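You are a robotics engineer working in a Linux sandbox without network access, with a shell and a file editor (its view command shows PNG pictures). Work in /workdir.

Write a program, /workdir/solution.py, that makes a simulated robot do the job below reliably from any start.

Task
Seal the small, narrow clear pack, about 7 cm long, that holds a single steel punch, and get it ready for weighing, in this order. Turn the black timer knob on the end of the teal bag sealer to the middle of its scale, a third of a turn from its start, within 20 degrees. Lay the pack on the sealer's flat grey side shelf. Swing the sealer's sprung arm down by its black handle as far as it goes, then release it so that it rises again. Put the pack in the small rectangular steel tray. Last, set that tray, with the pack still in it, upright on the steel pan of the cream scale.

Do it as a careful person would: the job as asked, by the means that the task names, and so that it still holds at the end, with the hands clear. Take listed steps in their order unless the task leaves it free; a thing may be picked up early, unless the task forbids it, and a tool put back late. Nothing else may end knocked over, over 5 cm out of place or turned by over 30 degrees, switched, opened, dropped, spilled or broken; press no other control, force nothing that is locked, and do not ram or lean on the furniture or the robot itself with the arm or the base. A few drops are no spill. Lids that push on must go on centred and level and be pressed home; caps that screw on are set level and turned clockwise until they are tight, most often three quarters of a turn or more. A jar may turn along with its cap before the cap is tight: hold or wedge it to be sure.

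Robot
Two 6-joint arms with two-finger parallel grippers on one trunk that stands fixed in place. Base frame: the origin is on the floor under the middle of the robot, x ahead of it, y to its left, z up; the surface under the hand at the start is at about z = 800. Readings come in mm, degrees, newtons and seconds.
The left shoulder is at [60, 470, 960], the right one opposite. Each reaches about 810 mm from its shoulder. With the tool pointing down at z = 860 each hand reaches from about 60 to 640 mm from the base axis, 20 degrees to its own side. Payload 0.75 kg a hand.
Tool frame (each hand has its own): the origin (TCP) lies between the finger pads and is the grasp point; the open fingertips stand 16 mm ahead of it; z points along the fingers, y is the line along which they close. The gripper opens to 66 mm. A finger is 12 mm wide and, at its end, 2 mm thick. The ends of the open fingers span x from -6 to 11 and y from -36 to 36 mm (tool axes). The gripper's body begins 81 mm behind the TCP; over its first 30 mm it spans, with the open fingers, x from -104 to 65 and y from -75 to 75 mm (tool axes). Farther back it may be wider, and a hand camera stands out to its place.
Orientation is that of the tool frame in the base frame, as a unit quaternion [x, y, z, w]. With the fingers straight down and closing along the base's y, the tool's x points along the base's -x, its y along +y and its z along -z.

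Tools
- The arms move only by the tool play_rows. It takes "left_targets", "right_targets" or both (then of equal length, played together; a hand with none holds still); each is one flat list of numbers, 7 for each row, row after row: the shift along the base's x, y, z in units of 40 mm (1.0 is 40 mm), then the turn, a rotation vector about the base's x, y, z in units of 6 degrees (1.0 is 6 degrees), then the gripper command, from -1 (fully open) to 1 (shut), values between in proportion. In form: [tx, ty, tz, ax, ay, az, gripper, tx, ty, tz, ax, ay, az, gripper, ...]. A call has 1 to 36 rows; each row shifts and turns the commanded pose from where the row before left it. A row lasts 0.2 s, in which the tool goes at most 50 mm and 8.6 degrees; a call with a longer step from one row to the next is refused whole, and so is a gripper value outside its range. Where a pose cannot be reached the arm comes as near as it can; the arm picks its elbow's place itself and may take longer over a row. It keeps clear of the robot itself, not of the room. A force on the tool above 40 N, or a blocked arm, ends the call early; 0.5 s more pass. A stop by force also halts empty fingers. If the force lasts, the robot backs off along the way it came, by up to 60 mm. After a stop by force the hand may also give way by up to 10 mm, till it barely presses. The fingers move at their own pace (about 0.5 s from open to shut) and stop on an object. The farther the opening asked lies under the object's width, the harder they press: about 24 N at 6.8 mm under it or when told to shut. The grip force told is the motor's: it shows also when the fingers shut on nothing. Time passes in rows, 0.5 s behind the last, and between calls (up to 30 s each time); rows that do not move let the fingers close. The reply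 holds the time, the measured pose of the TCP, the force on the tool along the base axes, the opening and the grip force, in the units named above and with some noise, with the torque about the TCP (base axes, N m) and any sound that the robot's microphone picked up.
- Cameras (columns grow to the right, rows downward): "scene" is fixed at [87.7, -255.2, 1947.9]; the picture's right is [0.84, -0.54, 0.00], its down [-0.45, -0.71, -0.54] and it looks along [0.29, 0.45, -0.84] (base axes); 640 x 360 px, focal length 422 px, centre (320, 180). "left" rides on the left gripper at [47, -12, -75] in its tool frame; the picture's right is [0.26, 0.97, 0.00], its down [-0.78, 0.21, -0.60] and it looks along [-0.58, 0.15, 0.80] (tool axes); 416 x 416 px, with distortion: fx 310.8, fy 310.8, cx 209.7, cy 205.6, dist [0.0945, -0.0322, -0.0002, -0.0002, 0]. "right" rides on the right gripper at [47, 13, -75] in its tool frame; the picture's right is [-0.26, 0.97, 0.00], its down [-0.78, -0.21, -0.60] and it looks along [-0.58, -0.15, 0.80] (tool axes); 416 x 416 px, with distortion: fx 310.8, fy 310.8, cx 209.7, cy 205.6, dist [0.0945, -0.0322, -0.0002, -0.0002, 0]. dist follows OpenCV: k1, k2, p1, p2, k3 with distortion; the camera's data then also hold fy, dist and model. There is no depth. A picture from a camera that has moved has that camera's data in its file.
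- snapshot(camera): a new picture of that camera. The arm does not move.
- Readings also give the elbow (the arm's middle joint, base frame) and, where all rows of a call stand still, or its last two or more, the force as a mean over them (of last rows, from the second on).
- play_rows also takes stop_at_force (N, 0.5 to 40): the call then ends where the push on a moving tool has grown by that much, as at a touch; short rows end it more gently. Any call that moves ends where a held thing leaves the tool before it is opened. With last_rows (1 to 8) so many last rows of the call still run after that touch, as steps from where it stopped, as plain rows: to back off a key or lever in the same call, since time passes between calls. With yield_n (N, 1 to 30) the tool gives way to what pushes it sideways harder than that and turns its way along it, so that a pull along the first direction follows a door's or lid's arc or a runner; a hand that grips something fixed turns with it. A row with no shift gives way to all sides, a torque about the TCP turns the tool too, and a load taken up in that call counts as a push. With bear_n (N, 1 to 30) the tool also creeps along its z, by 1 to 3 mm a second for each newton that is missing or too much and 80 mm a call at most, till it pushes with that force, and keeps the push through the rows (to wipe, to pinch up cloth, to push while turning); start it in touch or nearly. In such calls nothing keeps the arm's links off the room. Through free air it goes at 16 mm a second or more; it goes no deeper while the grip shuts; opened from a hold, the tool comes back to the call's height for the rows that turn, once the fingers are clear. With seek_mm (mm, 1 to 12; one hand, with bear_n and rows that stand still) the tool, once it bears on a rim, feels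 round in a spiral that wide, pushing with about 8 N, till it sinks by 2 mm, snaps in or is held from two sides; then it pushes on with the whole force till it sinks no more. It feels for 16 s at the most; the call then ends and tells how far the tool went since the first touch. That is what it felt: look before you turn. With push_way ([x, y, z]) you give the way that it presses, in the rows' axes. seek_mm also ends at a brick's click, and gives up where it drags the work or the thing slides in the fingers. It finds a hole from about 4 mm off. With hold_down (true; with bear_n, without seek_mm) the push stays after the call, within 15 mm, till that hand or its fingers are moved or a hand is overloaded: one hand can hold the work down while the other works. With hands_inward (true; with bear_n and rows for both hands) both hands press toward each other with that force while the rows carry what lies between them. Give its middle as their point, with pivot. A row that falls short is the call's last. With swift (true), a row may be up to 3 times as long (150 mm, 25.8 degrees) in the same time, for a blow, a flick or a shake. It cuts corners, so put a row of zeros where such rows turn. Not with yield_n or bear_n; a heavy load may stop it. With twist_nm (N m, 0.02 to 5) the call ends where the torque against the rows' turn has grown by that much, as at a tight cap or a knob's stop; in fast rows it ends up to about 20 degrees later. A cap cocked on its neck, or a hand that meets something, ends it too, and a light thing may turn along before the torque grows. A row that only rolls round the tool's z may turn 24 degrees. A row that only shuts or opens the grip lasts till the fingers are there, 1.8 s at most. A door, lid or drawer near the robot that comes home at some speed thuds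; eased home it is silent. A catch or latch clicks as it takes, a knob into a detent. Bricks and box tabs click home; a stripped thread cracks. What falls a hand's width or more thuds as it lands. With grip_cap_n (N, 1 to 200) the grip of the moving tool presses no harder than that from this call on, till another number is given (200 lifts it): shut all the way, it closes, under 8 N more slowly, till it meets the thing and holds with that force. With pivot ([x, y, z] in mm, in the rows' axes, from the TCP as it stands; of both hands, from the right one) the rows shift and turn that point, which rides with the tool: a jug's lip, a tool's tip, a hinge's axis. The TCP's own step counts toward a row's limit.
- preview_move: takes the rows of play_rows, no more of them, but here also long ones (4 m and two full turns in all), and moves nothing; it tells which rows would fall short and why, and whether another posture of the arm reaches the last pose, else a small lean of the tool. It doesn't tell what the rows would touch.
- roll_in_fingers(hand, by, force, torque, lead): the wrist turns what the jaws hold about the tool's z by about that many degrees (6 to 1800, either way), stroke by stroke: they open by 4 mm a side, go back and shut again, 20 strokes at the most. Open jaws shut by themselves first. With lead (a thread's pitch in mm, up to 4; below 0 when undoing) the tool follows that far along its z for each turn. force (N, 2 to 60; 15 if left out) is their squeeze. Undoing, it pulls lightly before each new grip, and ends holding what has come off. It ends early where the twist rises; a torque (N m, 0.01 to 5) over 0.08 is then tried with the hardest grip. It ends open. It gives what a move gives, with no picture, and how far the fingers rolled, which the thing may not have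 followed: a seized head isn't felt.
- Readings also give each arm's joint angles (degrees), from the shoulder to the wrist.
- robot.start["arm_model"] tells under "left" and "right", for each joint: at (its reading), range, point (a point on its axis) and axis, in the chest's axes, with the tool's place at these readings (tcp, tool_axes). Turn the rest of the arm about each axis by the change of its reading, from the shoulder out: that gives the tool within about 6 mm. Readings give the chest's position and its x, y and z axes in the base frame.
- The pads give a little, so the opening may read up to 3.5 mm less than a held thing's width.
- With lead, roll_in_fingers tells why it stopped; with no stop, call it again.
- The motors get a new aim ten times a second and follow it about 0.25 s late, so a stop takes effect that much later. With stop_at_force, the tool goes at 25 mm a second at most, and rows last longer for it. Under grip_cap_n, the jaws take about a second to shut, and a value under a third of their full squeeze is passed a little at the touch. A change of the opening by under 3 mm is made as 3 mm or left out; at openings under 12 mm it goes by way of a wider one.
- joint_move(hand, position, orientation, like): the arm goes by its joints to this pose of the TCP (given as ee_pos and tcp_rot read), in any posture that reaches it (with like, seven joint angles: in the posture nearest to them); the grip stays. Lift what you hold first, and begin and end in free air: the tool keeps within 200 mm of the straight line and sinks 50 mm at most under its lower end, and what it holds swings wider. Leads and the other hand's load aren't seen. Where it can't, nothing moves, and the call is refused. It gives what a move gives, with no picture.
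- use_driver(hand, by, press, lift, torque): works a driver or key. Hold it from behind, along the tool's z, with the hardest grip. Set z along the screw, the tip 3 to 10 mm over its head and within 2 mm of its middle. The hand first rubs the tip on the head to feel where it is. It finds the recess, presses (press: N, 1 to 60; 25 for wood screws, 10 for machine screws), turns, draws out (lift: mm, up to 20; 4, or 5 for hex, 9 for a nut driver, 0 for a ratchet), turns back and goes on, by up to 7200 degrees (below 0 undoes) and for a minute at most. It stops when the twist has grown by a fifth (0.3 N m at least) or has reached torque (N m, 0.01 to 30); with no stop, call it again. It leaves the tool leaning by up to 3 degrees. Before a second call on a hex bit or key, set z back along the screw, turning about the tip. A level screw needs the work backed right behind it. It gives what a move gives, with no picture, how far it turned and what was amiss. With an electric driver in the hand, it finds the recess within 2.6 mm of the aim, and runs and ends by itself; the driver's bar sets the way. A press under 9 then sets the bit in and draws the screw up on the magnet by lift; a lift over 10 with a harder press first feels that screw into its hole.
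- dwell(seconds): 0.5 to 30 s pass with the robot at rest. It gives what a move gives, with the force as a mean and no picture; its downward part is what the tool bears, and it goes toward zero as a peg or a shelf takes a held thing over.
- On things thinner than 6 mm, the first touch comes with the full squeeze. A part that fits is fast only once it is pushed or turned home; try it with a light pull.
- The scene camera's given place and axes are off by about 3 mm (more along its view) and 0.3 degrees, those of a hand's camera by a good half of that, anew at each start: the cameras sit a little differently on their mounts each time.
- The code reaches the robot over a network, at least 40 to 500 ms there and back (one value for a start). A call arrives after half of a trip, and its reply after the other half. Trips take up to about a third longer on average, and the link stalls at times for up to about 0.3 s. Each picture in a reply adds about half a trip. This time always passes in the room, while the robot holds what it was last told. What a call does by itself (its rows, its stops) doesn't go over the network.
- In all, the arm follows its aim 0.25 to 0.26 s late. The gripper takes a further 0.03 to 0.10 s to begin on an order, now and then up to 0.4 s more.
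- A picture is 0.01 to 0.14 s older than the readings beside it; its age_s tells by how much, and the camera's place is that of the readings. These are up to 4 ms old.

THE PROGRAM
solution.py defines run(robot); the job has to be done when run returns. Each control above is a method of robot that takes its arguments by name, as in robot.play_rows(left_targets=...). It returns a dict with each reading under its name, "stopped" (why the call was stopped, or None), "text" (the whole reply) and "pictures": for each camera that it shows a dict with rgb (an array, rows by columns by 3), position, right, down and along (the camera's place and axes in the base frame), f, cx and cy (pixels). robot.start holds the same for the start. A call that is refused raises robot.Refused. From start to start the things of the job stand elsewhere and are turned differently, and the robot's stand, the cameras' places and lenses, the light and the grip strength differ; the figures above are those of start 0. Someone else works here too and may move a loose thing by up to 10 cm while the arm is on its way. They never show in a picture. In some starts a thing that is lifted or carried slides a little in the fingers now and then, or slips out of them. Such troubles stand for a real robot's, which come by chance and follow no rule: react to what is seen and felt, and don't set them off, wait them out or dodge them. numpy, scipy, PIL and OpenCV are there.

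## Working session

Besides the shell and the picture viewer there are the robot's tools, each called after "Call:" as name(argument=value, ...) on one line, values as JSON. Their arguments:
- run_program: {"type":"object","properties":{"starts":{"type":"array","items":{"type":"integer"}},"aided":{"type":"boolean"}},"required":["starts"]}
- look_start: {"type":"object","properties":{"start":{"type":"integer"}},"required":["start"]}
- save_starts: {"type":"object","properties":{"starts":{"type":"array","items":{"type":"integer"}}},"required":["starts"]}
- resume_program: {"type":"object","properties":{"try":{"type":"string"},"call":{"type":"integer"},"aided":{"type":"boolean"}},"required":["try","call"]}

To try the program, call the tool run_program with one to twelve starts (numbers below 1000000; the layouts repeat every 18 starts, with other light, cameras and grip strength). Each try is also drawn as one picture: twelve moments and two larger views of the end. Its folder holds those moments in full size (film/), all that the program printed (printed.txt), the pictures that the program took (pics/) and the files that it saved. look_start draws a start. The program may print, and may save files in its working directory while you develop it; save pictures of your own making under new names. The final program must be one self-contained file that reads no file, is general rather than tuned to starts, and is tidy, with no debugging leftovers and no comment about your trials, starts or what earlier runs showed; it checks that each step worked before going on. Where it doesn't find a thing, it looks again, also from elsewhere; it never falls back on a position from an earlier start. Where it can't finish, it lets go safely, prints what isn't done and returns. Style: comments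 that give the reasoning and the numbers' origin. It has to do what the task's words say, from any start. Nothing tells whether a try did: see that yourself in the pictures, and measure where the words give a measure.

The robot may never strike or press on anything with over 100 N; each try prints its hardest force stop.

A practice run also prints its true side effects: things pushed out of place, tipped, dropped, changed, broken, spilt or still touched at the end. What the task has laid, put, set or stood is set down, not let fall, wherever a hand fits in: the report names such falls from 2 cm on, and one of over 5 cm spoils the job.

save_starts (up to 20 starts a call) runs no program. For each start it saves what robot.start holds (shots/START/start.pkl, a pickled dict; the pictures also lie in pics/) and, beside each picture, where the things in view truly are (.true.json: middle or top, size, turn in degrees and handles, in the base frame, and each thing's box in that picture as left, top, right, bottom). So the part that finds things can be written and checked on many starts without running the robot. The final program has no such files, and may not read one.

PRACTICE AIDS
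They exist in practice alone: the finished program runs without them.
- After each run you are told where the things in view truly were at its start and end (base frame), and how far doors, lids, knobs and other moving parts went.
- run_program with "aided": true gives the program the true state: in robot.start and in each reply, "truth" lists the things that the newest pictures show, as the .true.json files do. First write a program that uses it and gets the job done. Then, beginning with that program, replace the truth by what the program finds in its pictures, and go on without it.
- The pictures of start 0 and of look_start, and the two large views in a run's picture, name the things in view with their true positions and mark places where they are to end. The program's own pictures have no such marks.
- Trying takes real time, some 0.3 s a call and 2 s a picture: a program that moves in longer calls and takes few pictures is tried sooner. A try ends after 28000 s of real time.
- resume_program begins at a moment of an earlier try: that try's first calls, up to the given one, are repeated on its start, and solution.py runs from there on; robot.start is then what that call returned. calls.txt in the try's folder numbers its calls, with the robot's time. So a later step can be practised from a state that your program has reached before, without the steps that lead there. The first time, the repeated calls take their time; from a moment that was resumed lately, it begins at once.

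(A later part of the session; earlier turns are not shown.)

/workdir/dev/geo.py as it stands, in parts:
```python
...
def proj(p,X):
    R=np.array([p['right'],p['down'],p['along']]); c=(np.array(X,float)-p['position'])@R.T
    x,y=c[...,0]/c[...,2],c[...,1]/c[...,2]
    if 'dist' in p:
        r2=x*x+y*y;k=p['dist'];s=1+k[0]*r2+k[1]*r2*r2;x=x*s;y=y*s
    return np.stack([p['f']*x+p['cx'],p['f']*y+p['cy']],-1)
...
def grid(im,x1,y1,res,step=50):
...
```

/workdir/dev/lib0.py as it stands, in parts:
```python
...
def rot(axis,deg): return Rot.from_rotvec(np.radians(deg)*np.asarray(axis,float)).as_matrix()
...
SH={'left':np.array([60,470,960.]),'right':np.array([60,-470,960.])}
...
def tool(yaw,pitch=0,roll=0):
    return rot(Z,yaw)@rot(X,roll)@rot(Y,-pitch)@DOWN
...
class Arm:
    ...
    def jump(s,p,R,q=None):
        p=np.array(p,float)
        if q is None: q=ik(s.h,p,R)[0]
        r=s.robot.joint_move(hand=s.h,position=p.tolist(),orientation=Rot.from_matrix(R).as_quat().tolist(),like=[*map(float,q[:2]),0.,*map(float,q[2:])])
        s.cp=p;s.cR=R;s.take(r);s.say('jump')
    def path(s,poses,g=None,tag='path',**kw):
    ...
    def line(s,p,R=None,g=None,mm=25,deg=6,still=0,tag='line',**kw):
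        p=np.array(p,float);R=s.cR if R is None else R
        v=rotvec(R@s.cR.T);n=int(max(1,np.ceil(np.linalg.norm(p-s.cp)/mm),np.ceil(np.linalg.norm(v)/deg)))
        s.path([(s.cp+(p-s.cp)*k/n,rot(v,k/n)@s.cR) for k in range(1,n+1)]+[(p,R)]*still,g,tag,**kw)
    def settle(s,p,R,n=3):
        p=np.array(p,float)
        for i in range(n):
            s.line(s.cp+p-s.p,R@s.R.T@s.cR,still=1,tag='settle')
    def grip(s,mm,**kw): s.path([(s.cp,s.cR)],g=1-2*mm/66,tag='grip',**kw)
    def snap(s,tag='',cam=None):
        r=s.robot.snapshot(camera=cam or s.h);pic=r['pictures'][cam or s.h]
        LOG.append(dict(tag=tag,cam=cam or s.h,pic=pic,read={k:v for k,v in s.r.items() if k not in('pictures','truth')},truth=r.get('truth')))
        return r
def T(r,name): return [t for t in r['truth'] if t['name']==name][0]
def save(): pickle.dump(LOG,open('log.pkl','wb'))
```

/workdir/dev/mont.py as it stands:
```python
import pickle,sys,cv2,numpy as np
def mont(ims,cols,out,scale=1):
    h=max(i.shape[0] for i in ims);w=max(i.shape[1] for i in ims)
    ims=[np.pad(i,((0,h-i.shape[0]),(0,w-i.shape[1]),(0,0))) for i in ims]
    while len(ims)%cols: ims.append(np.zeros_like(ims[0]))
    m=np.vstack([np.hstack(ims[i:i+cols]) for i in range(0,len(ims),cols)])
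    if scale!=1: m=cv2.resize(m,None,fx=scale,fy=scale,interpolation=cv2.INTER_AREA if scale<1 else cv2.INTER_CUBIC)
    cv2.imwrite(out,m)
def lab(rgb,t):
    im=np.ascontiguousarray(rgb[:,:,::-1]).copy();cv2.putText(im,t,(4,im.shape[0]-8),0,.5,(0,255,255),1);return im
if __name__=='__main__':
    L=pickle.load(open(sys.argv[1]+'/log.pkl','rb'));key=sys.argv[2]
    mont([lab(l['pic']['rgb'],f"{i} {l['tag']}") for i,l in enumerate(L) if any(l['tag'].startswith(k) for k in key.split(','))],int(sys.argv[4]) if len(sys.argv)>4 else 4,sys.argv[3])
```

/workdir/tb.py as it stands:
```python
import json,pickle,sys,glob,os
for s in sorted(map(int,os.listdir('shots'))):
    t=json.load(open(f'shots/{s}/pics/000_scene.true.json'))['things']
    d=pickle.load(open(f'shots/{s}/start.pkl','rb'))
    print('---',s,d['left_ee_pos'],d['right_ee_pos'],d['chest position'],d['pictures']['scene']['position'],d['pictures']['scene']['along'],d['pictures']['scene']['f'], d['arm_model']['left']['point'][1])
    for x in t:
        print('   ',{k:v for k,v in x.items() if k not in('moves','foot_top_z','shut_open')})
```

```bash
cd /workdir; python3 tb.py | grep -E "^---|wrapped|small parts|dial" | cut -c1-150 | sed -n '73,100p'; python3 - <<'E'
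import cv2,numpy as np
ims=[cv2.resize(cv2.imread(f'/workdir/shots/{s}/pics/000_scene.png'),None,fx=.8,fy=.8,interpolation=cv2.INTER_AREA) for s in range(18,36)]
for i,im in enumerate(ims): cv2.putText(im,str(18+i),(5,25),0,1,(0,0,255),2)
cv2.imwrite(f'/workdir/pics/m0.png',np.vstack([np.hstack(ims[i:i+3]) for i in range(0,18,3)]))
import pickle
L=pickle.load(open('runs/004_start0/log.pkl','rb'))
cv2.imwrite('pics/a.png',np.hstack([cv2.resize(L[i]['pic']['rgb'][20:280,70:340,::-1],None,fx=3.5,fy=3.5,interpolation=cv2.INTER_CUBIC) for i in (3,6)]))
E
```

```text
--- 18 [269.7, 320.6, 1201.8] [300.1, -470.5, 1158.6] [-0.1, 0.1, 959.9] [ 548.9 -125.7 2007.3] [-0.2124  0.1467 -0.9661] 395.2 [60.0, 470.0, 0.0]
    {'name': 'sealing time dial', 'centre': [371.0, 400.0, 833.0], 'handles': [[370.0, 400.0, 833.0]], 'axis': [1.0, 0.0, 0.0], 'pivot': [379.0, 400.0
    {'name': 'wrapped punch', 'centre': [485.0, 154.0, 808.0], 'size': [31.0, 74.0, 24.0], 'yaw': 67.0, 'tilt': 47, 'box': [378, 201, 390, 224]}
    {'name': 'small parts tray', 'centre': [392.0, -35.0, 810.0], 'size': [125.0, 75.0, 20.0], 'yaw': 69.0, 'tilt': 0, 'box': [294, 206, 339, 239]}
--- 19 [258.6, 132.3, 1200.5] [300.6, -469.5, 1158.2] [-0.1, -0.0, 959.9] [ 225.9 -239.1 1982.7] [ 0.1713  0.3331 -0.9272] 494.5 [60.0, 470.0, 0.0]
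    {'name': 'sealing time dial', 'centre': [371.0, 200.0, 833.0], 'handles': [[370.0, 200.0, 833.0]], 'axis': [1.0, 0.0, 0.0], 'pivot': [379.0, 200.0
    {'name': 'wrapped punch', 'centre': [464.0, -20.0, 808.0], 'size': [31.0, 74.0, 24.0], 'yaw': 3.0, 'tilt': 47, 'box': [355, 230, 376, 259]}
    {'name': 'small parts tray', 'centre': [409.0, -144.0, 810.0], 'size': [125.0, 75.0, 20.0], 'yaw': -48.0, 'tilt': 0, 'box': [341, 277, 401, 326]}
--- 20 [300.3, 470.3, 1158.1] [300.4, -469.5, 1158.6] [-0.0, -0.1, 960.0] [5.4630e+02 5.0000e-01 1.9915e+03] [-0.1134  0.118  -0.9865] 326.5 [60.0, 47
    {'name': 'wrapped punch', 'centre': [402.0, -23.0, 808.0], 'size': [31.0, 74.0, 24.0], 'yaw': -119.0, 'tilt': 47, 'box': [283, 203, 293, 222]}
    {'name': 'small parts tray', 'centre': [342.0, -176.0, 810.0], 'size': [125.0, 75.0, 20.0], 'yaw': -83.0, 'tilt': 0, 'box': [226, 212, 263, 251]}
--- 21 [293.2, 198.4, 1200.9] [300.8, -470.3, 1157.9] [0.2, 0.1, 959.9] [ 276.5 -422.3 1943.7] [ 0.1111  0.4953 -0.8616] 479.2 [60.0, 470.0, 0.0]
    {'name': 'sealing time dial', 'centre': [371.0, 200.0, 833.0], 'handles': [[370.0, 200.0, 833.0]], 'axis': [1.0, 0.0, 0.0], 'pivot': [379.0, 200.0
    {'name': 'wrapped punch', 'centre': [451.0, -30.0, 808.0], 'size': [31.0, 74.0, 24.0], 'yaw': -152.0, 'tilt': 47, 'box': [341, 250, 365, 276]}
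    {'name': 'small parts tray', 'centre': [360.0, -130.0, 810.0], 'size': [125.0, 75.0, 20.0], 'yaw': 5.0, 'tilt': 0, 'box': [297, 287, 355, 332]}
--- 22 [285.5, 210.6, 1201.1] [300.3, -470.0, 1158.5] [0.0, -0.2, 960.1] [ 278.4 -288.7 1979.5] [ 0.0523  0.3763 -0.925 ] 494.5 [60.0, 470.0, 0.0]
    {'name': 'sealing time dial', 'centre': [321.0, 200.0, 833.0], 'handles': [[320.0, 200.0, 833.0]], 'axis': [1.0, 0.0, 0.0], 'pivot': [329.0, 200.0
    {'name': 'wrapped punch', 'centre': [389.0, 2.0, 808.0], 'size': [31.0, 74.0, 24.0], 'yaw': -85.0, 'tilt': 47, 'box': [334, 238, 364, 255]}
    {'name': 'small parts tray', 'centre': [383.0, -112.0, 810.0], 'size': [125.0, 75.0, 20.0], 'yaw': 106.0, 'tilt': 0, 'box': [329, 266, 379, 327]}
--- 23 [301.0, 188.0, 1200.6] [300.5, -470.2, 1158.6] [-0.0, 0.0, 959.9] [ 119.6 -364.9 1947.3] [ 0.2083  0.4208 -0.8829] 430.8 [60.0, 470.0, 0.0]
    {'name': 'sealing time dial', 'centre': [321.0, 200.0, 833.0], 'handles': [[320.0, 200.0, 833.0]], 'axis': [1.0, 0.0, 0.0], 'pivot': [329.0, 200.0
    {'name': 'wrapped punch', 'centre': [319.0, -29.0, 808.0], 'size': [31.0, 74.0, 24.0], 'yaw': 158.0, 'tilt': 47, 'box': [325, 236, 339, 263]}
    {'name': 'small parts tray', 'centre': [317.0, -207.0, 810.0], 'size': [125.0, 75.0, 20.0], 'yaw': -105.0, 'tilt': 0, 'box': [344, 282, 382, 336]}
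--- 24 [257.9, 133.6, 1200.8] [300.5, -470.0, 1158.0] [-0.1, -0.0, 960.1] [ 424.1 -315.4 1981.9] [-0.0536  0.3502 -0.9351] 453.3 [60.0, 470.0, 0.0]
    {'name': 'sealing time dial', 'centre': [371.0, 200.0, 833.0], 'handles': [[370.0, 200.0, 833.0]], 'axis': [1.0, 0.0, 0.0], 'pivot': [379.0, 200.0
    {'name': 'wrapped punch', 'centre': [468.0, -2.0, 808.0], 'size': [31.0, 74.0, 24.0], 'yaw': -82.0, 'tilt': 47, 'box': [342, 220, 369, 235]}
    {'name': 'small parts tray', 'centre': [419.0, -160.0, 810.0], 'size': [125.0, 75.0, 20.0], 'yaw': -135.0, 'tilt': 0, 'box': [301, 259, 356, 310]}
--- 25 [255.6, 138.4, 1200.6] [300.3, -470.3, 1158.2] [-0.0, 0.1, 960.0] [ 401.1 -396.3 1960.5] [-0.0232  0.4321 -0.9015] 435.0 [60.0, 470.0, 0.0]
```

View /workdir/pics/m0.png

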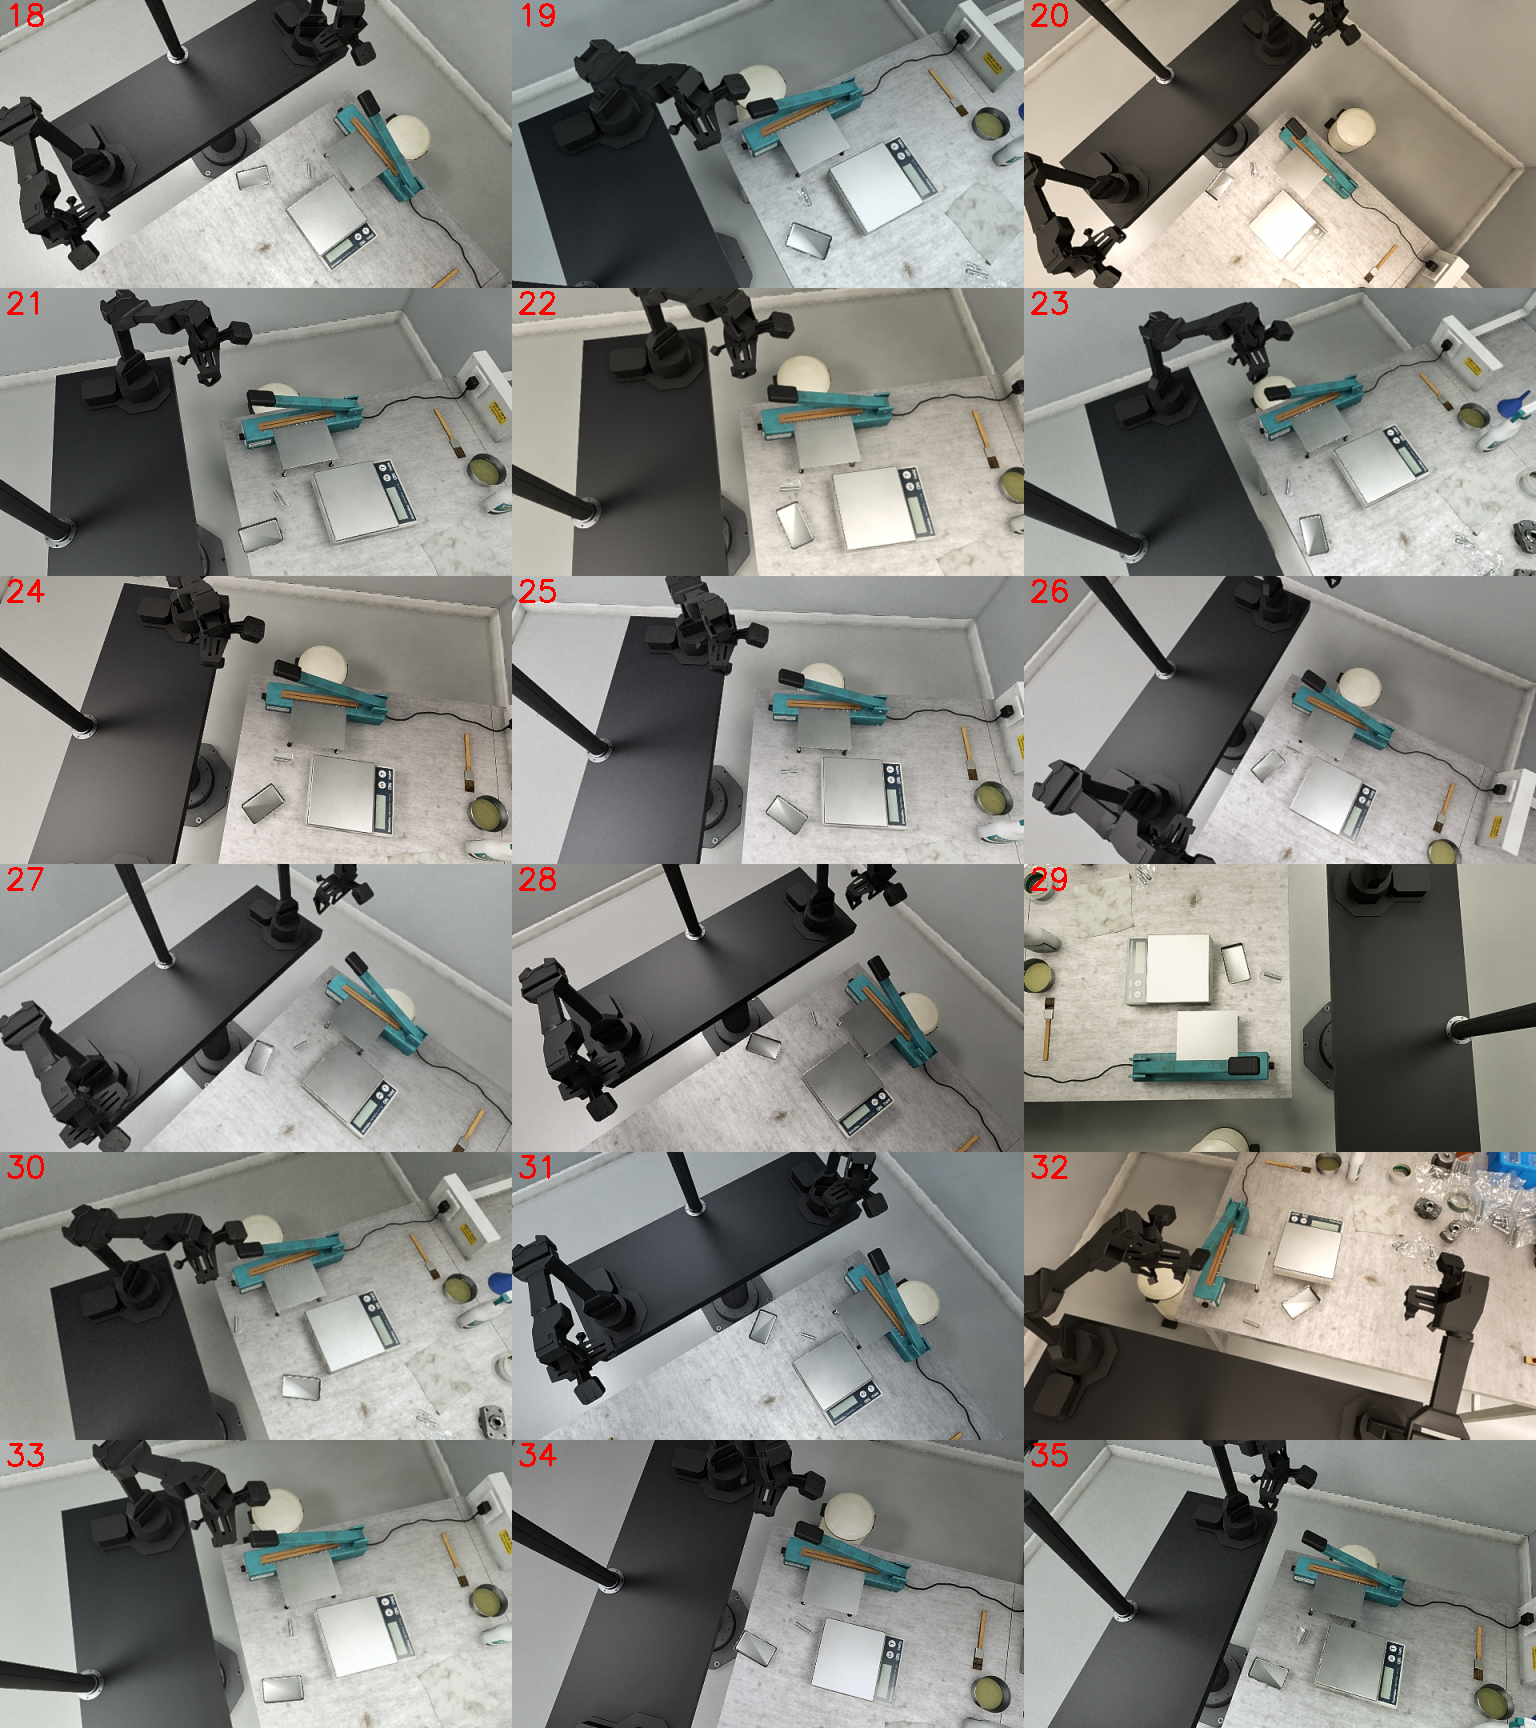

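View /workdir/pics/a.png

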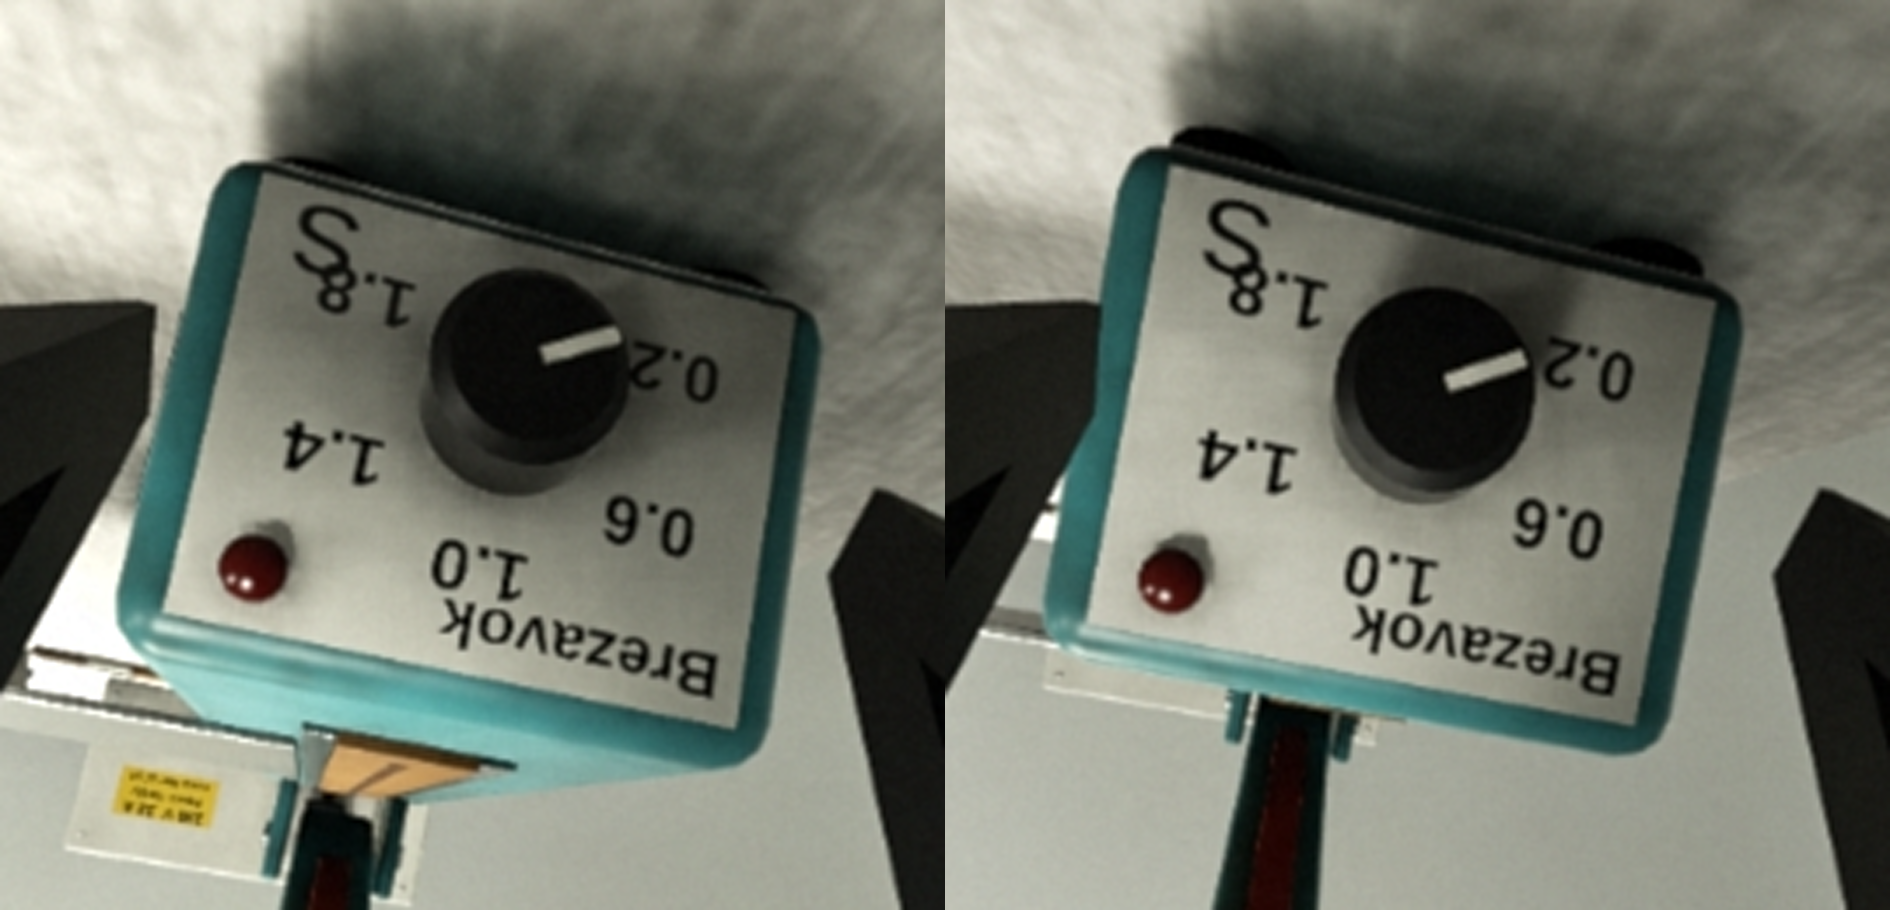

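```bash
cd /workdir; cat > dev/ba.py <<'E'
import pickle,numpy as np,cv2,sys
sys.path.insert(0,'dev')
from geo import *
from lib0 import rot,rotvec,Rot
from scipy.optimize import least_squares
L=pickle.load(open('runs/004_start0/log.pkl','rb'))
def px(a,dx=0): return (np.array(a,float)-[dx,0]+.5)/3.5-.5+[70,20]
obs={3:px([(262,171),(797,312),(734,729),(163,611),(530,366),(253,567)]),6:px([(1171,166),(1716,299),(1634,724),(1087,624),(1443,386),(1170,580)],945)}
def moved(l,v):
    p=dict(l['pic']);t=np.array(l['read']['left_ee_pos']);R=rot(v[3:],1)
    p['position']=t+R@(p['position']-t)+v[:3]
    for k in('right','down','along'):p[k]=R@p[k]
    return p
def res(x,a):
    z0,z1,fx,ly,lz=x[:5];out=[]
    for j,i in enumerate(obs):
        k=np.array([t for t in L[i]['truth'] if 'dial' in t['name']][0]['centre'])
        P=k+np.array([[8,-a,z0],[8,a,z0],[8,a,z1],[8,-a,z1],[fx,0,0],[6,ly,lz]])
        out+=list((proj(moved(L[i],x[5+6*j:11+6*j]),P)-obs[i]).ravel())
    return out
for a in (35,36,37,38):
    r=least_squares(res,[-20,35,-8,-27,25]+[0]*12,args=(a,));print(a,np.round(r.x,1),np.abs(r.fun).max())
E
python3 dev/ba.py
```

```text
35 [-22.   33.7  -6.3 -26.2  26.7   0.5  -4.4  -3.1   0.1   0.1  -1.2   1.5
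  -3.2  -3.2   1.    1.5   0.1] 0.7591836718671914
36 [-22.7  34.7  -6.7 -27.   27.5  -3.2  -4.8  -1.6   0.1   0.1  -1.2  -2.4
  -3.6  -2.3   1.    1.5   0.1] 0.7594786142422549
37 [-23.3  35.7  -7.1 -27.8  28.3  -6.9  -5.2  -0.1   0.1   0.1  -1.2  -6.3
  -4.   -1.4   1.    1.5   0.1] 0.7597484953181208
38 [-23.9  36.6  -7.5 -28.5  29.  -10.6  -5.6   1.3   0.1   0.1  -1.2 -10.2
  -4.4  -0.5   1.    1.5   0.1] 0.7599848006035472
```

```bash
cd /workdir; sed -i 's/^LOG=\[\]/LOG=[];np.set_printoptions(suppress=True,precision=1,linewidth=250)/' dev/lib0.py; cat > dev/e2.py <<'E'
def run(robot):
    L=Arm(robot,'left');A=Arm(robot,'right')
    k=np.array(T(robot.start,'sealing time dial')['centre'])
    try:
        # gripper portraits
        L.jump([330,130,1150],tool(0,0));
        for yaw in (0,-90):
            L.jump([300,100,1100],tool(yaw,0));L.settle([300,100,1100],tool(yaw,0),1)
            A.jump([300,-150,1200],tool(90,55));A.snap('portrait')
        L.grip(0);A.snap('portrait');L.grip(66)
        L.jump([250,470,1200],tool(0,0))
        A.jump([300,-250,1050],tool(30,10))
        # pack
        for pitch in (20,40):
            t=T(A.snap('scene','scene'),'wrapped punch');print(t);pk=np.array(t['centre'])
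            d=pk-SH['right'];rad=np.degrees(np.arctan2(d[1],d[0]));yaw=rad+(t['yaw']+90-rad+90)%180-90
            R=tool(yaw,pitch);A.line(pk+[0,0,60],R);A.settle(pk+[0,0,60],R,1);A.snap('pack')
            A.line(A.cp-[0,0,30],mm=10);A.line(A.cp-[0,0,40],mm=5,stop_at_force=5,tag='touch')
            A.line(A.cp+[0,0,4]);A.snap('pack');A.grip(0);A.snap('pack')
            z=A.cp.copy();A.line(z+[0,0,60],mm=10);print(T(A.snap('pack'),'wrapped punch'))
            A.line(z+[0,0,15],mm=10);A.line(z-[0,0,10],mm=5,stop_at_force=5,tag='touch');A.grip(66);A.line(z+[0,0,100]);print(T(A.snap('pack'),'wrapped punch'))
        for pitch in (20,40):
            t=T(A.snap('scene','scene'),'small parts tray');print(t);c=np.array(t['centre'])
            d=c-SH['right'];rad=np.degrees(np.arctan2(d[1],d[0]));yaw=rad+(t['yaw']-rad+90)%180-90
            R=tool(yaw,pitch);pk=c+36*R[:,1];A.line(pk+[0,0,70],R,g=0.1);A.settle(pk+[0,0,70],R,1);A.snap('tray')
            A.line(A.cp-[0,0,40],mm=10);A.line(A.cp-[0,0,40],mm=5,stop_at_force=5,tag='touch')
            A.line(A.cp+[0,0,4]);A.snap('tray');A.grip(0);A.snap('tray')
            z=A.cp.copy();A.line(z+[0,0,60],mm=10);print(T(A.snap('tray'),'small parts tray'))
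            A.line(z+[0,0,15],mm=10);A.line(z-[0,0,10],mm=5,stop_at_force=5,tag='touch');A.grip(30);A.line(z+[0,0,100]);print(T(A.snap('tray'),'small parts tray'))
        A.jump([250,-470,1150],tool(0,0))
        # lever
        piv=k+[379,0,64];h=k+[68,0,215]
        R=tool(np.degrees(np.arctan2(h[1]-470,h[0]-60)),20)
        tip=lambda a,lift=0: piv+rot(Y,-a)@(h+(15+lift)*np.array([np.sin(np.radians(22)),0,np.cos(np.radians(22))])-piv)-16*R[:,2]
        L.jump(tip(0,60),R);L.snap('lever');L.grip(0);L.settle(tip(0,25),R,2)
        for a in list(range(-2,28,2)):
            L.line(tip(a),mm=6,tag=f'a{a}');print(T(L.snap('scene','scene') if a in(0,2,12,20,22,24) else L.r,'sealer arm')['now'])
        L.path([(tip(a),R) for a in range(26,-6,-2)])
        L.snap('scene','scene')
    finally: save()
E
cat dev/lib0.py dev/e2.py > solution.py
```

```text
(no output)
```

Call:
run_program(starts=[2], aided=true)

```text
start 2: the program crashed; ended at 41 s after 32 calls; force stops 0; side effects: sealer arm was not taken as far as it goes; picture: runs/006_start2/film.png
truly, at the start (base frame, mm): sealing time dial middle [371.0, 200.0, 833.0], turned to 0.0 degrees (shut 0.0, open 240.0); wrapped punch middle [402.0, -23.0, 808.0], turned -119.0 degrees; sealer tray top [560.0, 148.0, 875.0], turned -90.0 degrees; sealer arm middle [559.0, 200.0, 976.0], turned to -0.0 degrees (shut 0.0, open 22.0); parts tray top [342.0, -176.0, 804.0], turned -83.0 degrees; small parts tray middle [342.0, -176.0, 810.0], turned -83.0 degrees; scale pan top [654.0, -99.0, 870.0], turned 90.0 degrees
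truly, at the end (base frame, mm): sealing time dial middle [371.0, 200.0, 833.0], turned to 0.0 degrees (shut 0.0, open 240.0); wrapped punch middle [401.0, -28.0, 817.0]; sealer tray top [560.0, 148.0, 875.0], turned -90.0 degrees; sealer arm middle [559.0, 200.0, 976.0], turned to -0.0 degrees (shut 0.0, open 22.0); parts tray top [342.0, -176.0, 804.0], turned -83.0 degrees; small parts tray middle [342.0, -176.0, 810.0], turned -83.0 degrees; scale pan top [654.0, -99.0, 870.0], turned 90.0 degrees; bag sealer middle [580.0, 139.0, 857.0], turned -90.0 degrees; parts scale middle [687.0, -99.0, 835.0], turned 90.0 degrees; tare key middle [777.0, -20.0, 857.0], slid to -0.0 (shut 0.0, open 2.0); scale's power key middle [777.0, -55.0, 857.0], slid to -0.0 (shut 0.0, open 2.0)
truly, parts that move: sealing time dial turns from 0 (shut) to 240 (open) degrees: 0 at the start, 0 to 0 on the way, 0 at the end; sealer arm turns from 0 (shut) to 22 (open) degrees: -0 at the start, -0 to -0 on the way, -0 at the end; tare key slides from 0 (shut) to 2 (open) mm: -0 at the start, -0 to -0 on the way, -0 at the end; scale's power key slides from 0 (shut) to 2 (open) mm: -0 at the start, -0 to -0 on the way, -0 at the end
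0. 0.] f [ -8.2 -13.7  -1.6] t [0.32, -0.21, 0.16] w 66.1 q [ 59.6  51.6  56.7 -21.1  72.1  95.4] stopped in row 7 (right hand): the force on the tool changed by as much as was asked; the commanded pose now lies on the row's line, as far along as the tool got []
  25.2 r line           p [401.9 -22.  820. ] err [-0.1 -0.3 -2.5] [-0.2  0.2 -0. ] f [-4.9 -6.9 -1.8] t [0.14, -0.12, 0.09] w 66.1 q [ 59.6  51.6  56.4 -21.1  72.7  95.2]  []
  31.1 r grip           p [401.9 -21.8 820.7] err [-0.1 -0.1 -1.8] [ 0.1  0.3 -0.1] f [-0.4 -0.4  0.3] t [0.15, -0.09, 0.05] w 2.0 q [ 59.6  51.5  56.3 -20.8  72.7  95.2]  []
  33.3 r line           p [401.4 -23.6 862.2] err [ -0.6  -1.9 -20.3] [-1.6  1.2 -0.1] f [ 0.   1.6 -9.3] t [0.31, -0.21, 0.13] w 2.0 q [ 59.5  49.7  51.6 -20.   80.5  92. ]  []
{'name': 'wrapped punch', 'centre': [404.0, -18.0, 857.0], 'corners': [[438.0, -19.0, 860.0], [381.0, 9.0, 853.0], [367.0, -16.0, 863.0], [436.0, -39.0, 857.0]], 'top_z': 880.0}
  35.2 r line           p [403.7 -20.8 842.7] err [1.7 0.9 5.2] [ 0.6 -0.  -0.1] f [3.  5.8 3. ] t [-0.29, 0.24, -0.11] w 2.0 q [ 59.5  49.7  55.5 -20.6  74.4  94.3]  []
  36.8 r touch          p [404.3 -19.2 823.4] err [ 2.3  2.5 10.9] [ 1.1 -0.4 -0.2] f [3.  2.7 5.2] t [-0.28, 0.26, -0.15] w 2.0 q [ 59.5  51.1  56.5 -21.   71.6  95.5]  []
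  38.5 r grip           p [404.1 -19.  823.1] err [ 2.1  2.7 10.6] [ 1.1 -0.3 -0.2] f [4.3 8.8 0.8] t [-0.38, 0.07, -0.09] w 65.5 q [ 59.5  51.2  56.5 -21.   71.6  95.5]  []
  40.2 r line           p [403.2 -20.7 901.8] err [  1.2   1.  -20.7] [-1.3  0.9 -0.3] f [ 0.2  1.2 -8.3] t [0.25, -0.25, 0.07] w 65.5 q [ 59.5  48.7  45.7 -19.9  86.5  90. ]  []
{'name': 'wrapped punch', 'centre': [401.0, -28.0, 817.0], 'corners': [[438.0, -37.0, 811.0], [376.0, 2.0, 819.0], [362.0, -25.0, 814.0], [428.0, -57.0, 817.0]], 'top_z': 839.0}
{'name': 'wrapped punch', 'centre': [401.0, -28.0, 817.0], 'corners': [[438.0, -37.0, 811.0], [376.0, 2.0, 819.0], [362.0, -25.0, 814.0], [428.0, -57.0, 817.0]], 'top_z': 839.0}
Traceback (most recent call last):
  File "solution.py", line 86, in run
    d=pk-SH['right'];rad=np.degrees(np.arctan2(d[1],d[0]));yaw=rad+(t['yaw']+90-rad+90)%180-90
                                                                    ~^^^^^^^
KeyError: 'yaw'
```

```bash
cd /workdir; cut -c1-330 runs/006_start2/printed.txt | head -18; python3 dev/mont.py runs/006_start2 portrait,pack pics/a.png 4
```

```text
   1.1 l jump           p [ 329.2  132.6 1145.3] err [-0.8  2.6 -4.7] [ 0.9  0.6 -0.1] f [-13.4  18.5 -15.7] t [0.3, 0.33, -0.07] w 66.1 q [ 51.4  21.2  43.9   0.  116.1  51.3]  []
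   2.2 l jump           p [ 304.2   96.5 1082.1] err [  4.2  -3.5 -17.9] [2.2 1.3 0. ] f [ 14.2 -21.   10.8] t [0.37, 0.19, 0.02] w 66.1 q [ 56.9  20.6  57.5  -0.1 104.5  56.8]  []
   3.3 l settle         p [ 299.7   99.8 1099. ] err [  3.9  -3.7 -18.9] [2.4 1.5 0.1] f [  9.9 -16.7   6.8] t [0.35, 0.16, -0.01] w 66.1 q [ 57.   18.4  57.6   0.1 104.4  57.1]  []
   5.1 r jump           p [ 300.6 -152.6 1197.4] err [ 0.6 -2.6 -2.6] [-0.8  0.3 -0.3] f [-1.5 -1.8  2.7] t [-0.33, 0.16, 0.27] w 66.1 q [ 32.9 -13.   93.7  46.4  70.2 -61.5]  []
   7.3 l jump           p [ 299.7   99.6 1098.2] err [-0.3 -0.4 -1.8] [0.3 0.2 0.4] f [-0.3  0.1  3.4] t [-0.06, 0.06, 0.02] w 66.1 q [ 57.1  18.4  57.6   0.  104.4 -32.6]  []
   8.4 l settle         p [ 301.   100.3 1097.8] err [ 0.7 -0.1 -4. ] [0.8 0.3 0.2] f [-4.7  6.7 -2.2] t [-0.03, 0.14, -0.04] w 66.1 q [ 57.   18.5  57.6  -0.1 104.4 -33.3]  []
   9.3 r jump           p [ 300.3 -151.7 1197.1] err [ 0.3 -1.7 -2.9] [-0.7  0.4 -0.2] f [-2.8 -3.3  1.5] t [-0.23, 0.17, 0.25] w 66.1 q [ 33.  -12.9  93.7  46.5  70.1 -61.5]  []
  10.7 l grip           p [ 301.6  100.1 1097.4] err [ 1.3 -0.3 -4.4] [0.7 0.2 0.3] f [-5.5  8.8 -6.2] t [-0.41, -0.15, 0.0] w 0.0 q [ 56.9  18.6  57.6  -0.1 104.3 -33.3]  []
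  12.2 l grip           p [ 301.5   99.7 1097.3] err [ 1.2 -0.7 -4.5] [0.6 0.3 0.1] f [ 5.6 -7.8  8.7] t [0.35, 0.31, -0.01] w 65.9 q [ 56.9  18.6  57.6  -0.1 104.2 -33.5]  []
  14.2 l jump           p [ 256.6  469.  1197.1] err [ 6.6 -1.  -2.9] [ 0.1  0.8 -0.5] f [10.5 -1.4 10.7] t [-0.04, -0.44, -0.06] w 65.9 q [  0.4 -23.8  86.4  -0.1 118.3  -0.2]  []
  16.0 r jump           p [ 300.7 -249.5 1049.6] err [ 0.7  0.5 -0.4] [ 0.2 -0.1  0.1] f [2.1 1.5 4.5] t [0.21, -0.09, 0.04] w 66.1 q [ 43.9 -12.5 106.3  -2.4  76.5  14.1]  []
{'name': 'wrapped punch', 'centre': [402.0, -23.0, 808.0], 'size': [31.0, 74.0, 24.0], 'yaw': -119.0, 'tilt': 47, 'foot_top_z': [785.0, 830.0]}
  19.7 r line           p [399.4 -25.4 860.7] err [-2.6 -2.4 -7.3] [-0.6  0.7  0.2] f [-10.8 -19.6  -0.1] t [0.32, -0.02, 0.1] w 66.1 q [ 59.6  48.3  54.4 -20.1  78.3  92.5]  []
  20.8 r settle         p [403.2 -21.3 866.9] err [-1.4 -0.7 -8.4] [-0.7  0.6 -0.1] f [2.5 3.5 3.4] t [-0.32, 0.23, -0.11] w 66.1 q [ 59.6  48.8  52.5 -20.5  79.   92.8]  []
  22.2 r line           p [402.1 -22.1 841.7] err [-2.5 -1.5 -3.6] [-0.3  0.5 -0. ] f [1.9 2.6 6.2] t [-0.31, 0.24, -0.11] w 66.1 q [ 59.6  49.7  55.5 -20.7  74.9  94.3]  []
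  24.4 r touch          p [402.  -21.7 818.5] err [0. 0. 0.] [0. 0. 0.] f [ -8.2 -13.7  -1.6] t [0.32, -0.21, 0.16] w 66.1 q [ 59.6  51.6  56.7 -21.1  72.1  95.4] stopped in row 7 (right hand): the force on the tool changed by as much as was asked; the commanded pose now lies on the row's line, as far along as the tool got []
  25.2 r line           p [401.9 -22.  820. ] err [-0.1 -0.3 -2.5] [-0.2  0.2 -0. ] f [-4.9 -6.9 -1.8] t [0.14, -0.12, 0.09] w 66.1 q [ 59.6  51.6  56.4 -21.1  72.7  95.2]  []
  31.1 r grip           p [401.9 -21.8 820.7] err [-0.1 -0.1 -1.8] [ 0.1  0.3 -0.1] f [-0.4 -0.4  0.3] t [0.15, -0.09, 0.05] w 2.0 q [ 59.6  51.5  56.3 -20.8  72.7  95.2]  []
```

View /workdir/pics/a.png

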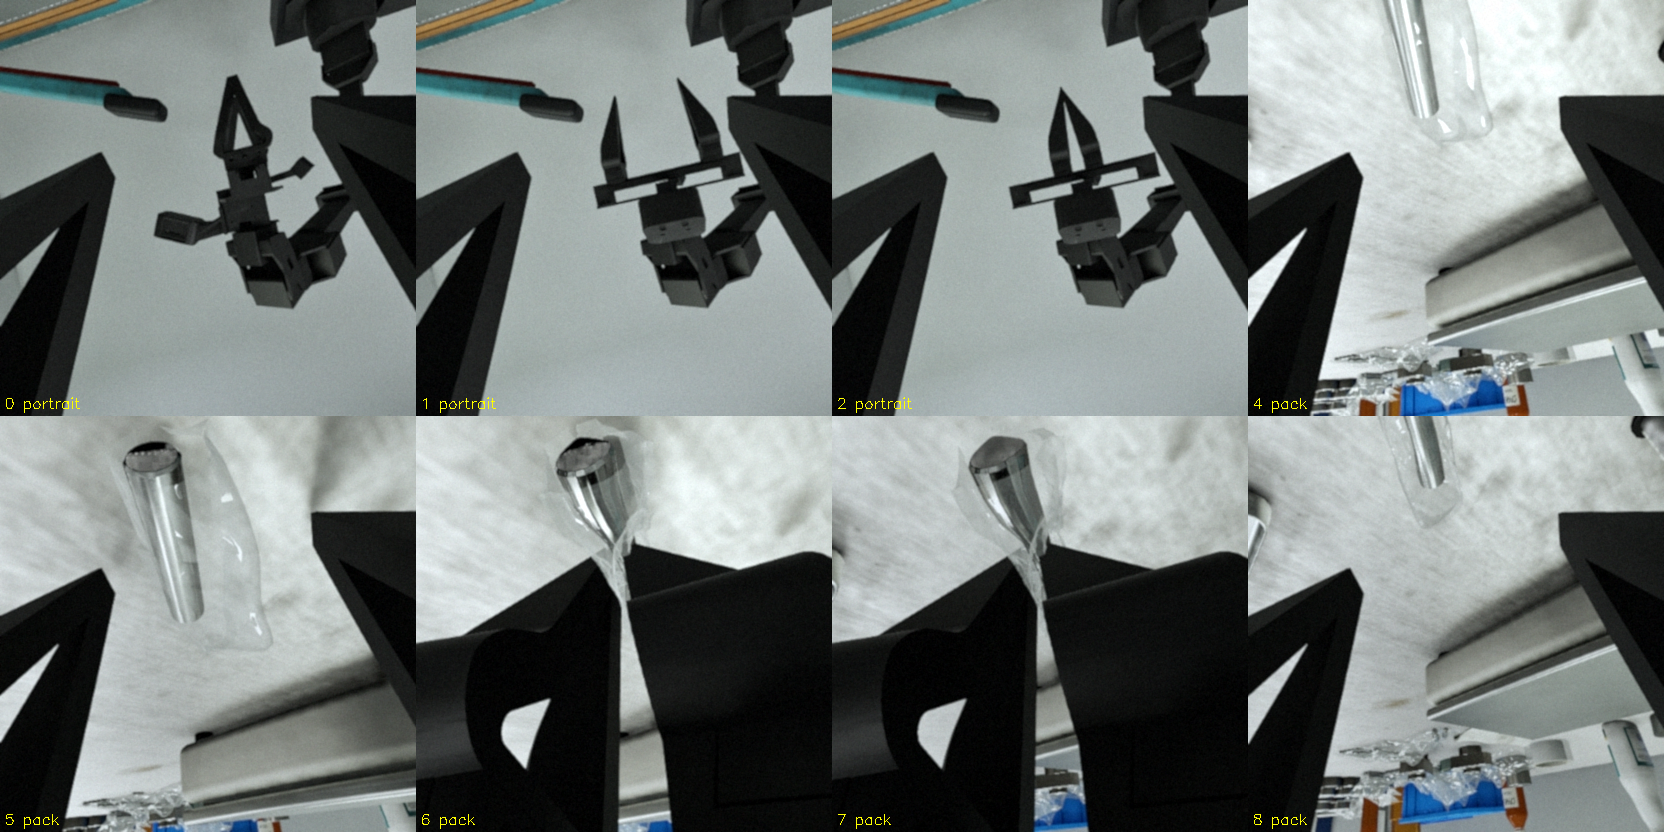

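```bash
cd /workdir; cat > dev/t.py <<'E'
import sys;sys.path.insert(0,'dev')
from geo import *
L=pickle.load(open('runs/006_start2/log.pkl','rb'))
ims=[]
for i,tip in((0,(233,75)),(1,None),(2,(228,87))):
    p=L[i]['pic'];t=np.array([300,100,1099.])
    xs=np.arange(170,-170,-.5);zs=np.arange(40,-280,-.5)
    Zs,Xs=np.meshgrid(zs,xs,indexing='ij')
    P=t+np.stack([Xs,0*Xs,-Zs],-1)
    u=proj(p,P)
    if tip: sh=np.array(tip)-proj(p,t-[0,0,16]);print(sh)
    u=(u+sh).astype(np.float32)
    im=cv2.remap(p['rgb'],u[...,0],u[...,1],cv2.INTER_CUBIC)
    im=(255*(im/255.)**.6).astype(np.uint8)
    ims.append(grid(im,40,170,.5,20))
mont(ims,3,'pics/a.png')
E
python3 dev/t.py
```

```text
[ 10.2436998  -13.49841212]
[ 5.34371995 -2.34336342]
```

View /workdir/pics/a.png

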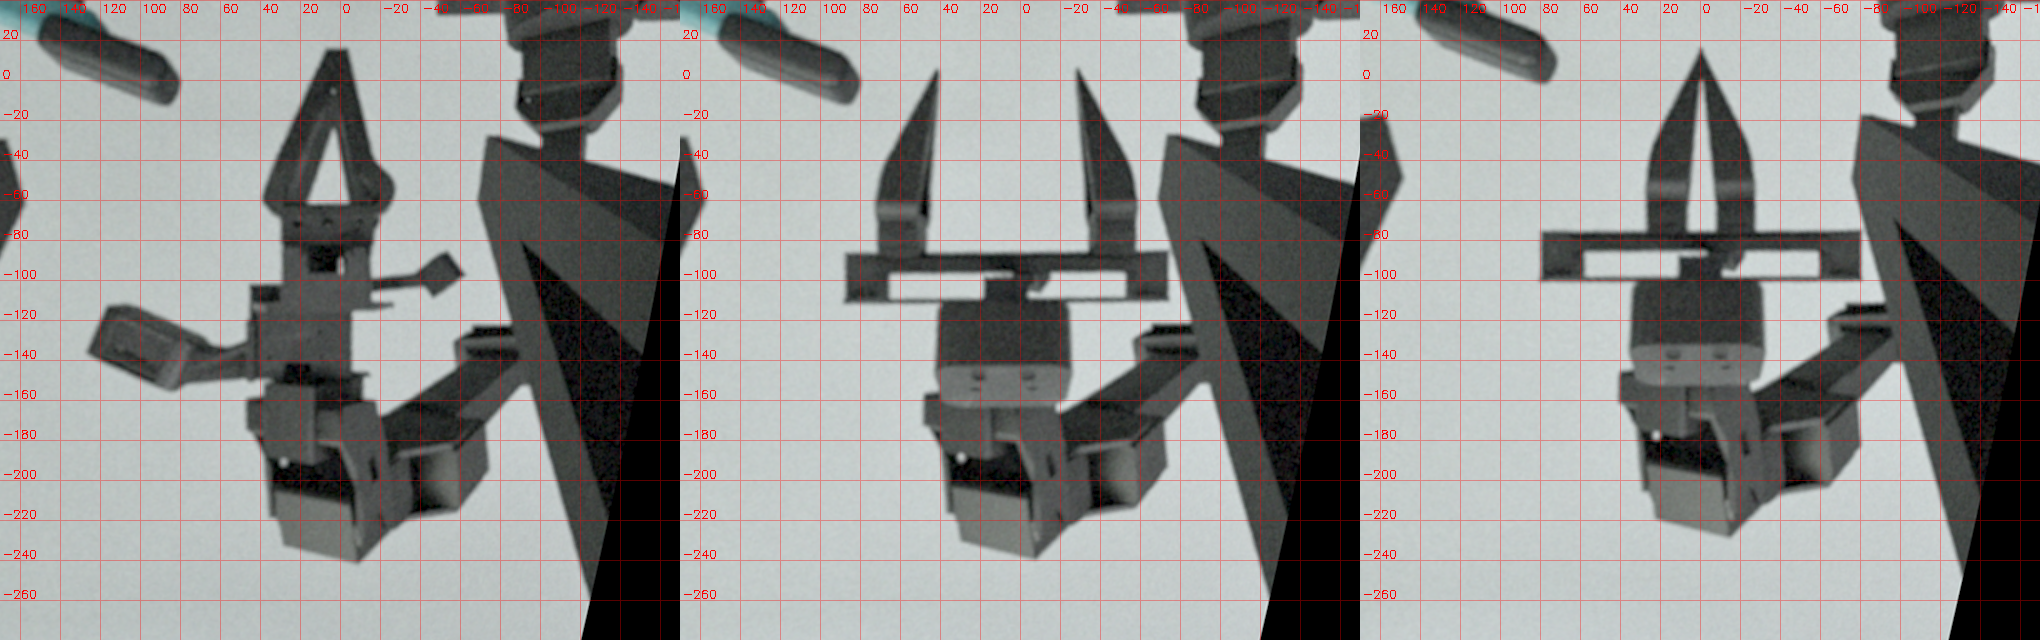

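```bash
cd /workdir; cat > dev/e2.py <<'E'
def axis(t):
    if 'yaw' in t: return t['yaw']+90
    c=np.array(t['corners'])[:,:2];c=c-c.mean(0);v=np.linalg.svd(c)[2][0];return np.degrees(np.arctan2(v[1],v[0]))
def run(robot):
    L=Arm(robot,'left');A=Arm(robot,'right')
    k=np.array(T(robot.start,'sealing time dial')['centre'])
    try:
        L.jump([250,470,1200],tool(0,0))
        A.jump([300,-250,1050],tool(30,10))
        for pitch,cap,w in ((20,200,14),(20,4,0),(20,10,0),(20,200,0),(35,200,0)):
            print('PACK',pitch,cap,w)
            t=T(A.snap('scene','scene'),'wrapped punch');print(t);pk=np.array(t['centre']);pk[2]=808
            d=pk-SH['right'];rad=np.degrees(np.arctan2(d[1],d[0]));yaw=rad+(axis(t)-rad+90)%180-90
            R=tool(yaw,pitch);A.line(pk+[0,0,70]-25*R[:,2],R);A.snap('pack');A.line(pk+[0,0,45],R)
            A.line(A.cp-[0,0,15],mm=10);A.line(A.cp-[0,0,40],mm=5,stop_at_force=5,tag='touch')
            A.line(A.cp+[0,0,4]);A.grip(w,grip_cap_n=cap);print(A.r['right_gripper_force'],A.r['text'].split('\n')[-1])
            z=A.cp.copy();A.line(z+[0,0,70],mm=10);print(T(A.snap('pack'),'wrapped punch'))
            robot.dwell(seconds=5);print(T(A.snap('pack'),'wrapped punch'))
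            A.line(z+[0,0,15],mm=10);A.line(z-[0,0,20],mm=5,stop_at_force=5,tag='touch');A.grip(66);print(T(A.snap('pack'),'wrapped punch'));A.line(z+[0,0,100])
        A.grip(66,grip_cap_n=200)
        for pitch in (20,40):
            t=T(A.snap('scene','scene'),'small parts tray');print(t);c=np.array(t['centre'])
            d=c-SH['right'];rad=np.degrees(np.arctan2(d[1],d[0]));yaw=rad+(t['yaw']-rad+90)%180-90
            R=tool(yaw,pitch);pk=c+36*R[:,1];A.line(pk+[0,0,70],R,g=0.1);A.settle(pk+[0,0,70],R,1);A.snap('tray')
            A.line(A.cp-[0,0,40],mm=10);A.line(A.cp-[0,0,40],mm=5,stop_at_force=5,tag='touch')
            A.line(A.cp+[0,0,4]);A.snap('tray');A.grip(0);A.snap('tray')
            z=A.cp.copy();A.line(z+[0,0,70],mm=10);print(T(A.snap('tray'),'small parts tray'))
            A.line(z+[0,0,15],mm=10);A.line(z-[0,0,20],mm=5,stop_at_force=5,tag='touch');A.grip(30);A.line(z+[0,0,100]);print(T(A.snap('tray'),'small parts tray'))
        A.jump([250,-470,1150],tool(0,0))
        piv=k+[379,0,64];h=k+[68,0,215]
        R=tool(np.degrees(np.arctan2(h[1]-470,h[0]-60)),20)
        tip=lambda a,lift=0: piv+rot(Y,-a)@(h+(15+lift)*np.array([np.sin(np.radians(22)),0,np.cos(np.radians(22))])-piv)-16*R[:,2]
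        L.jump(tip(0,60),R);L.snap('lever');L.grip(0);L.settle(tip(0,25),R,2)
        for a in list(range(-2,28,2)):
            L.line(tip(a),mm=6,tag=f'a{a}');print(T(L.snap('scene','scene') if a in(0,2,12,20,22,24) else L.r,'sealer arm')['now'])
        L.path([(tip(a),R) for a in range(26,-6,-2)])
        L.snap('scene','scene')
    finally: save()
E
cat dev/lib0.py dev/e2.py > solution.py
```

```text
(no output)
```

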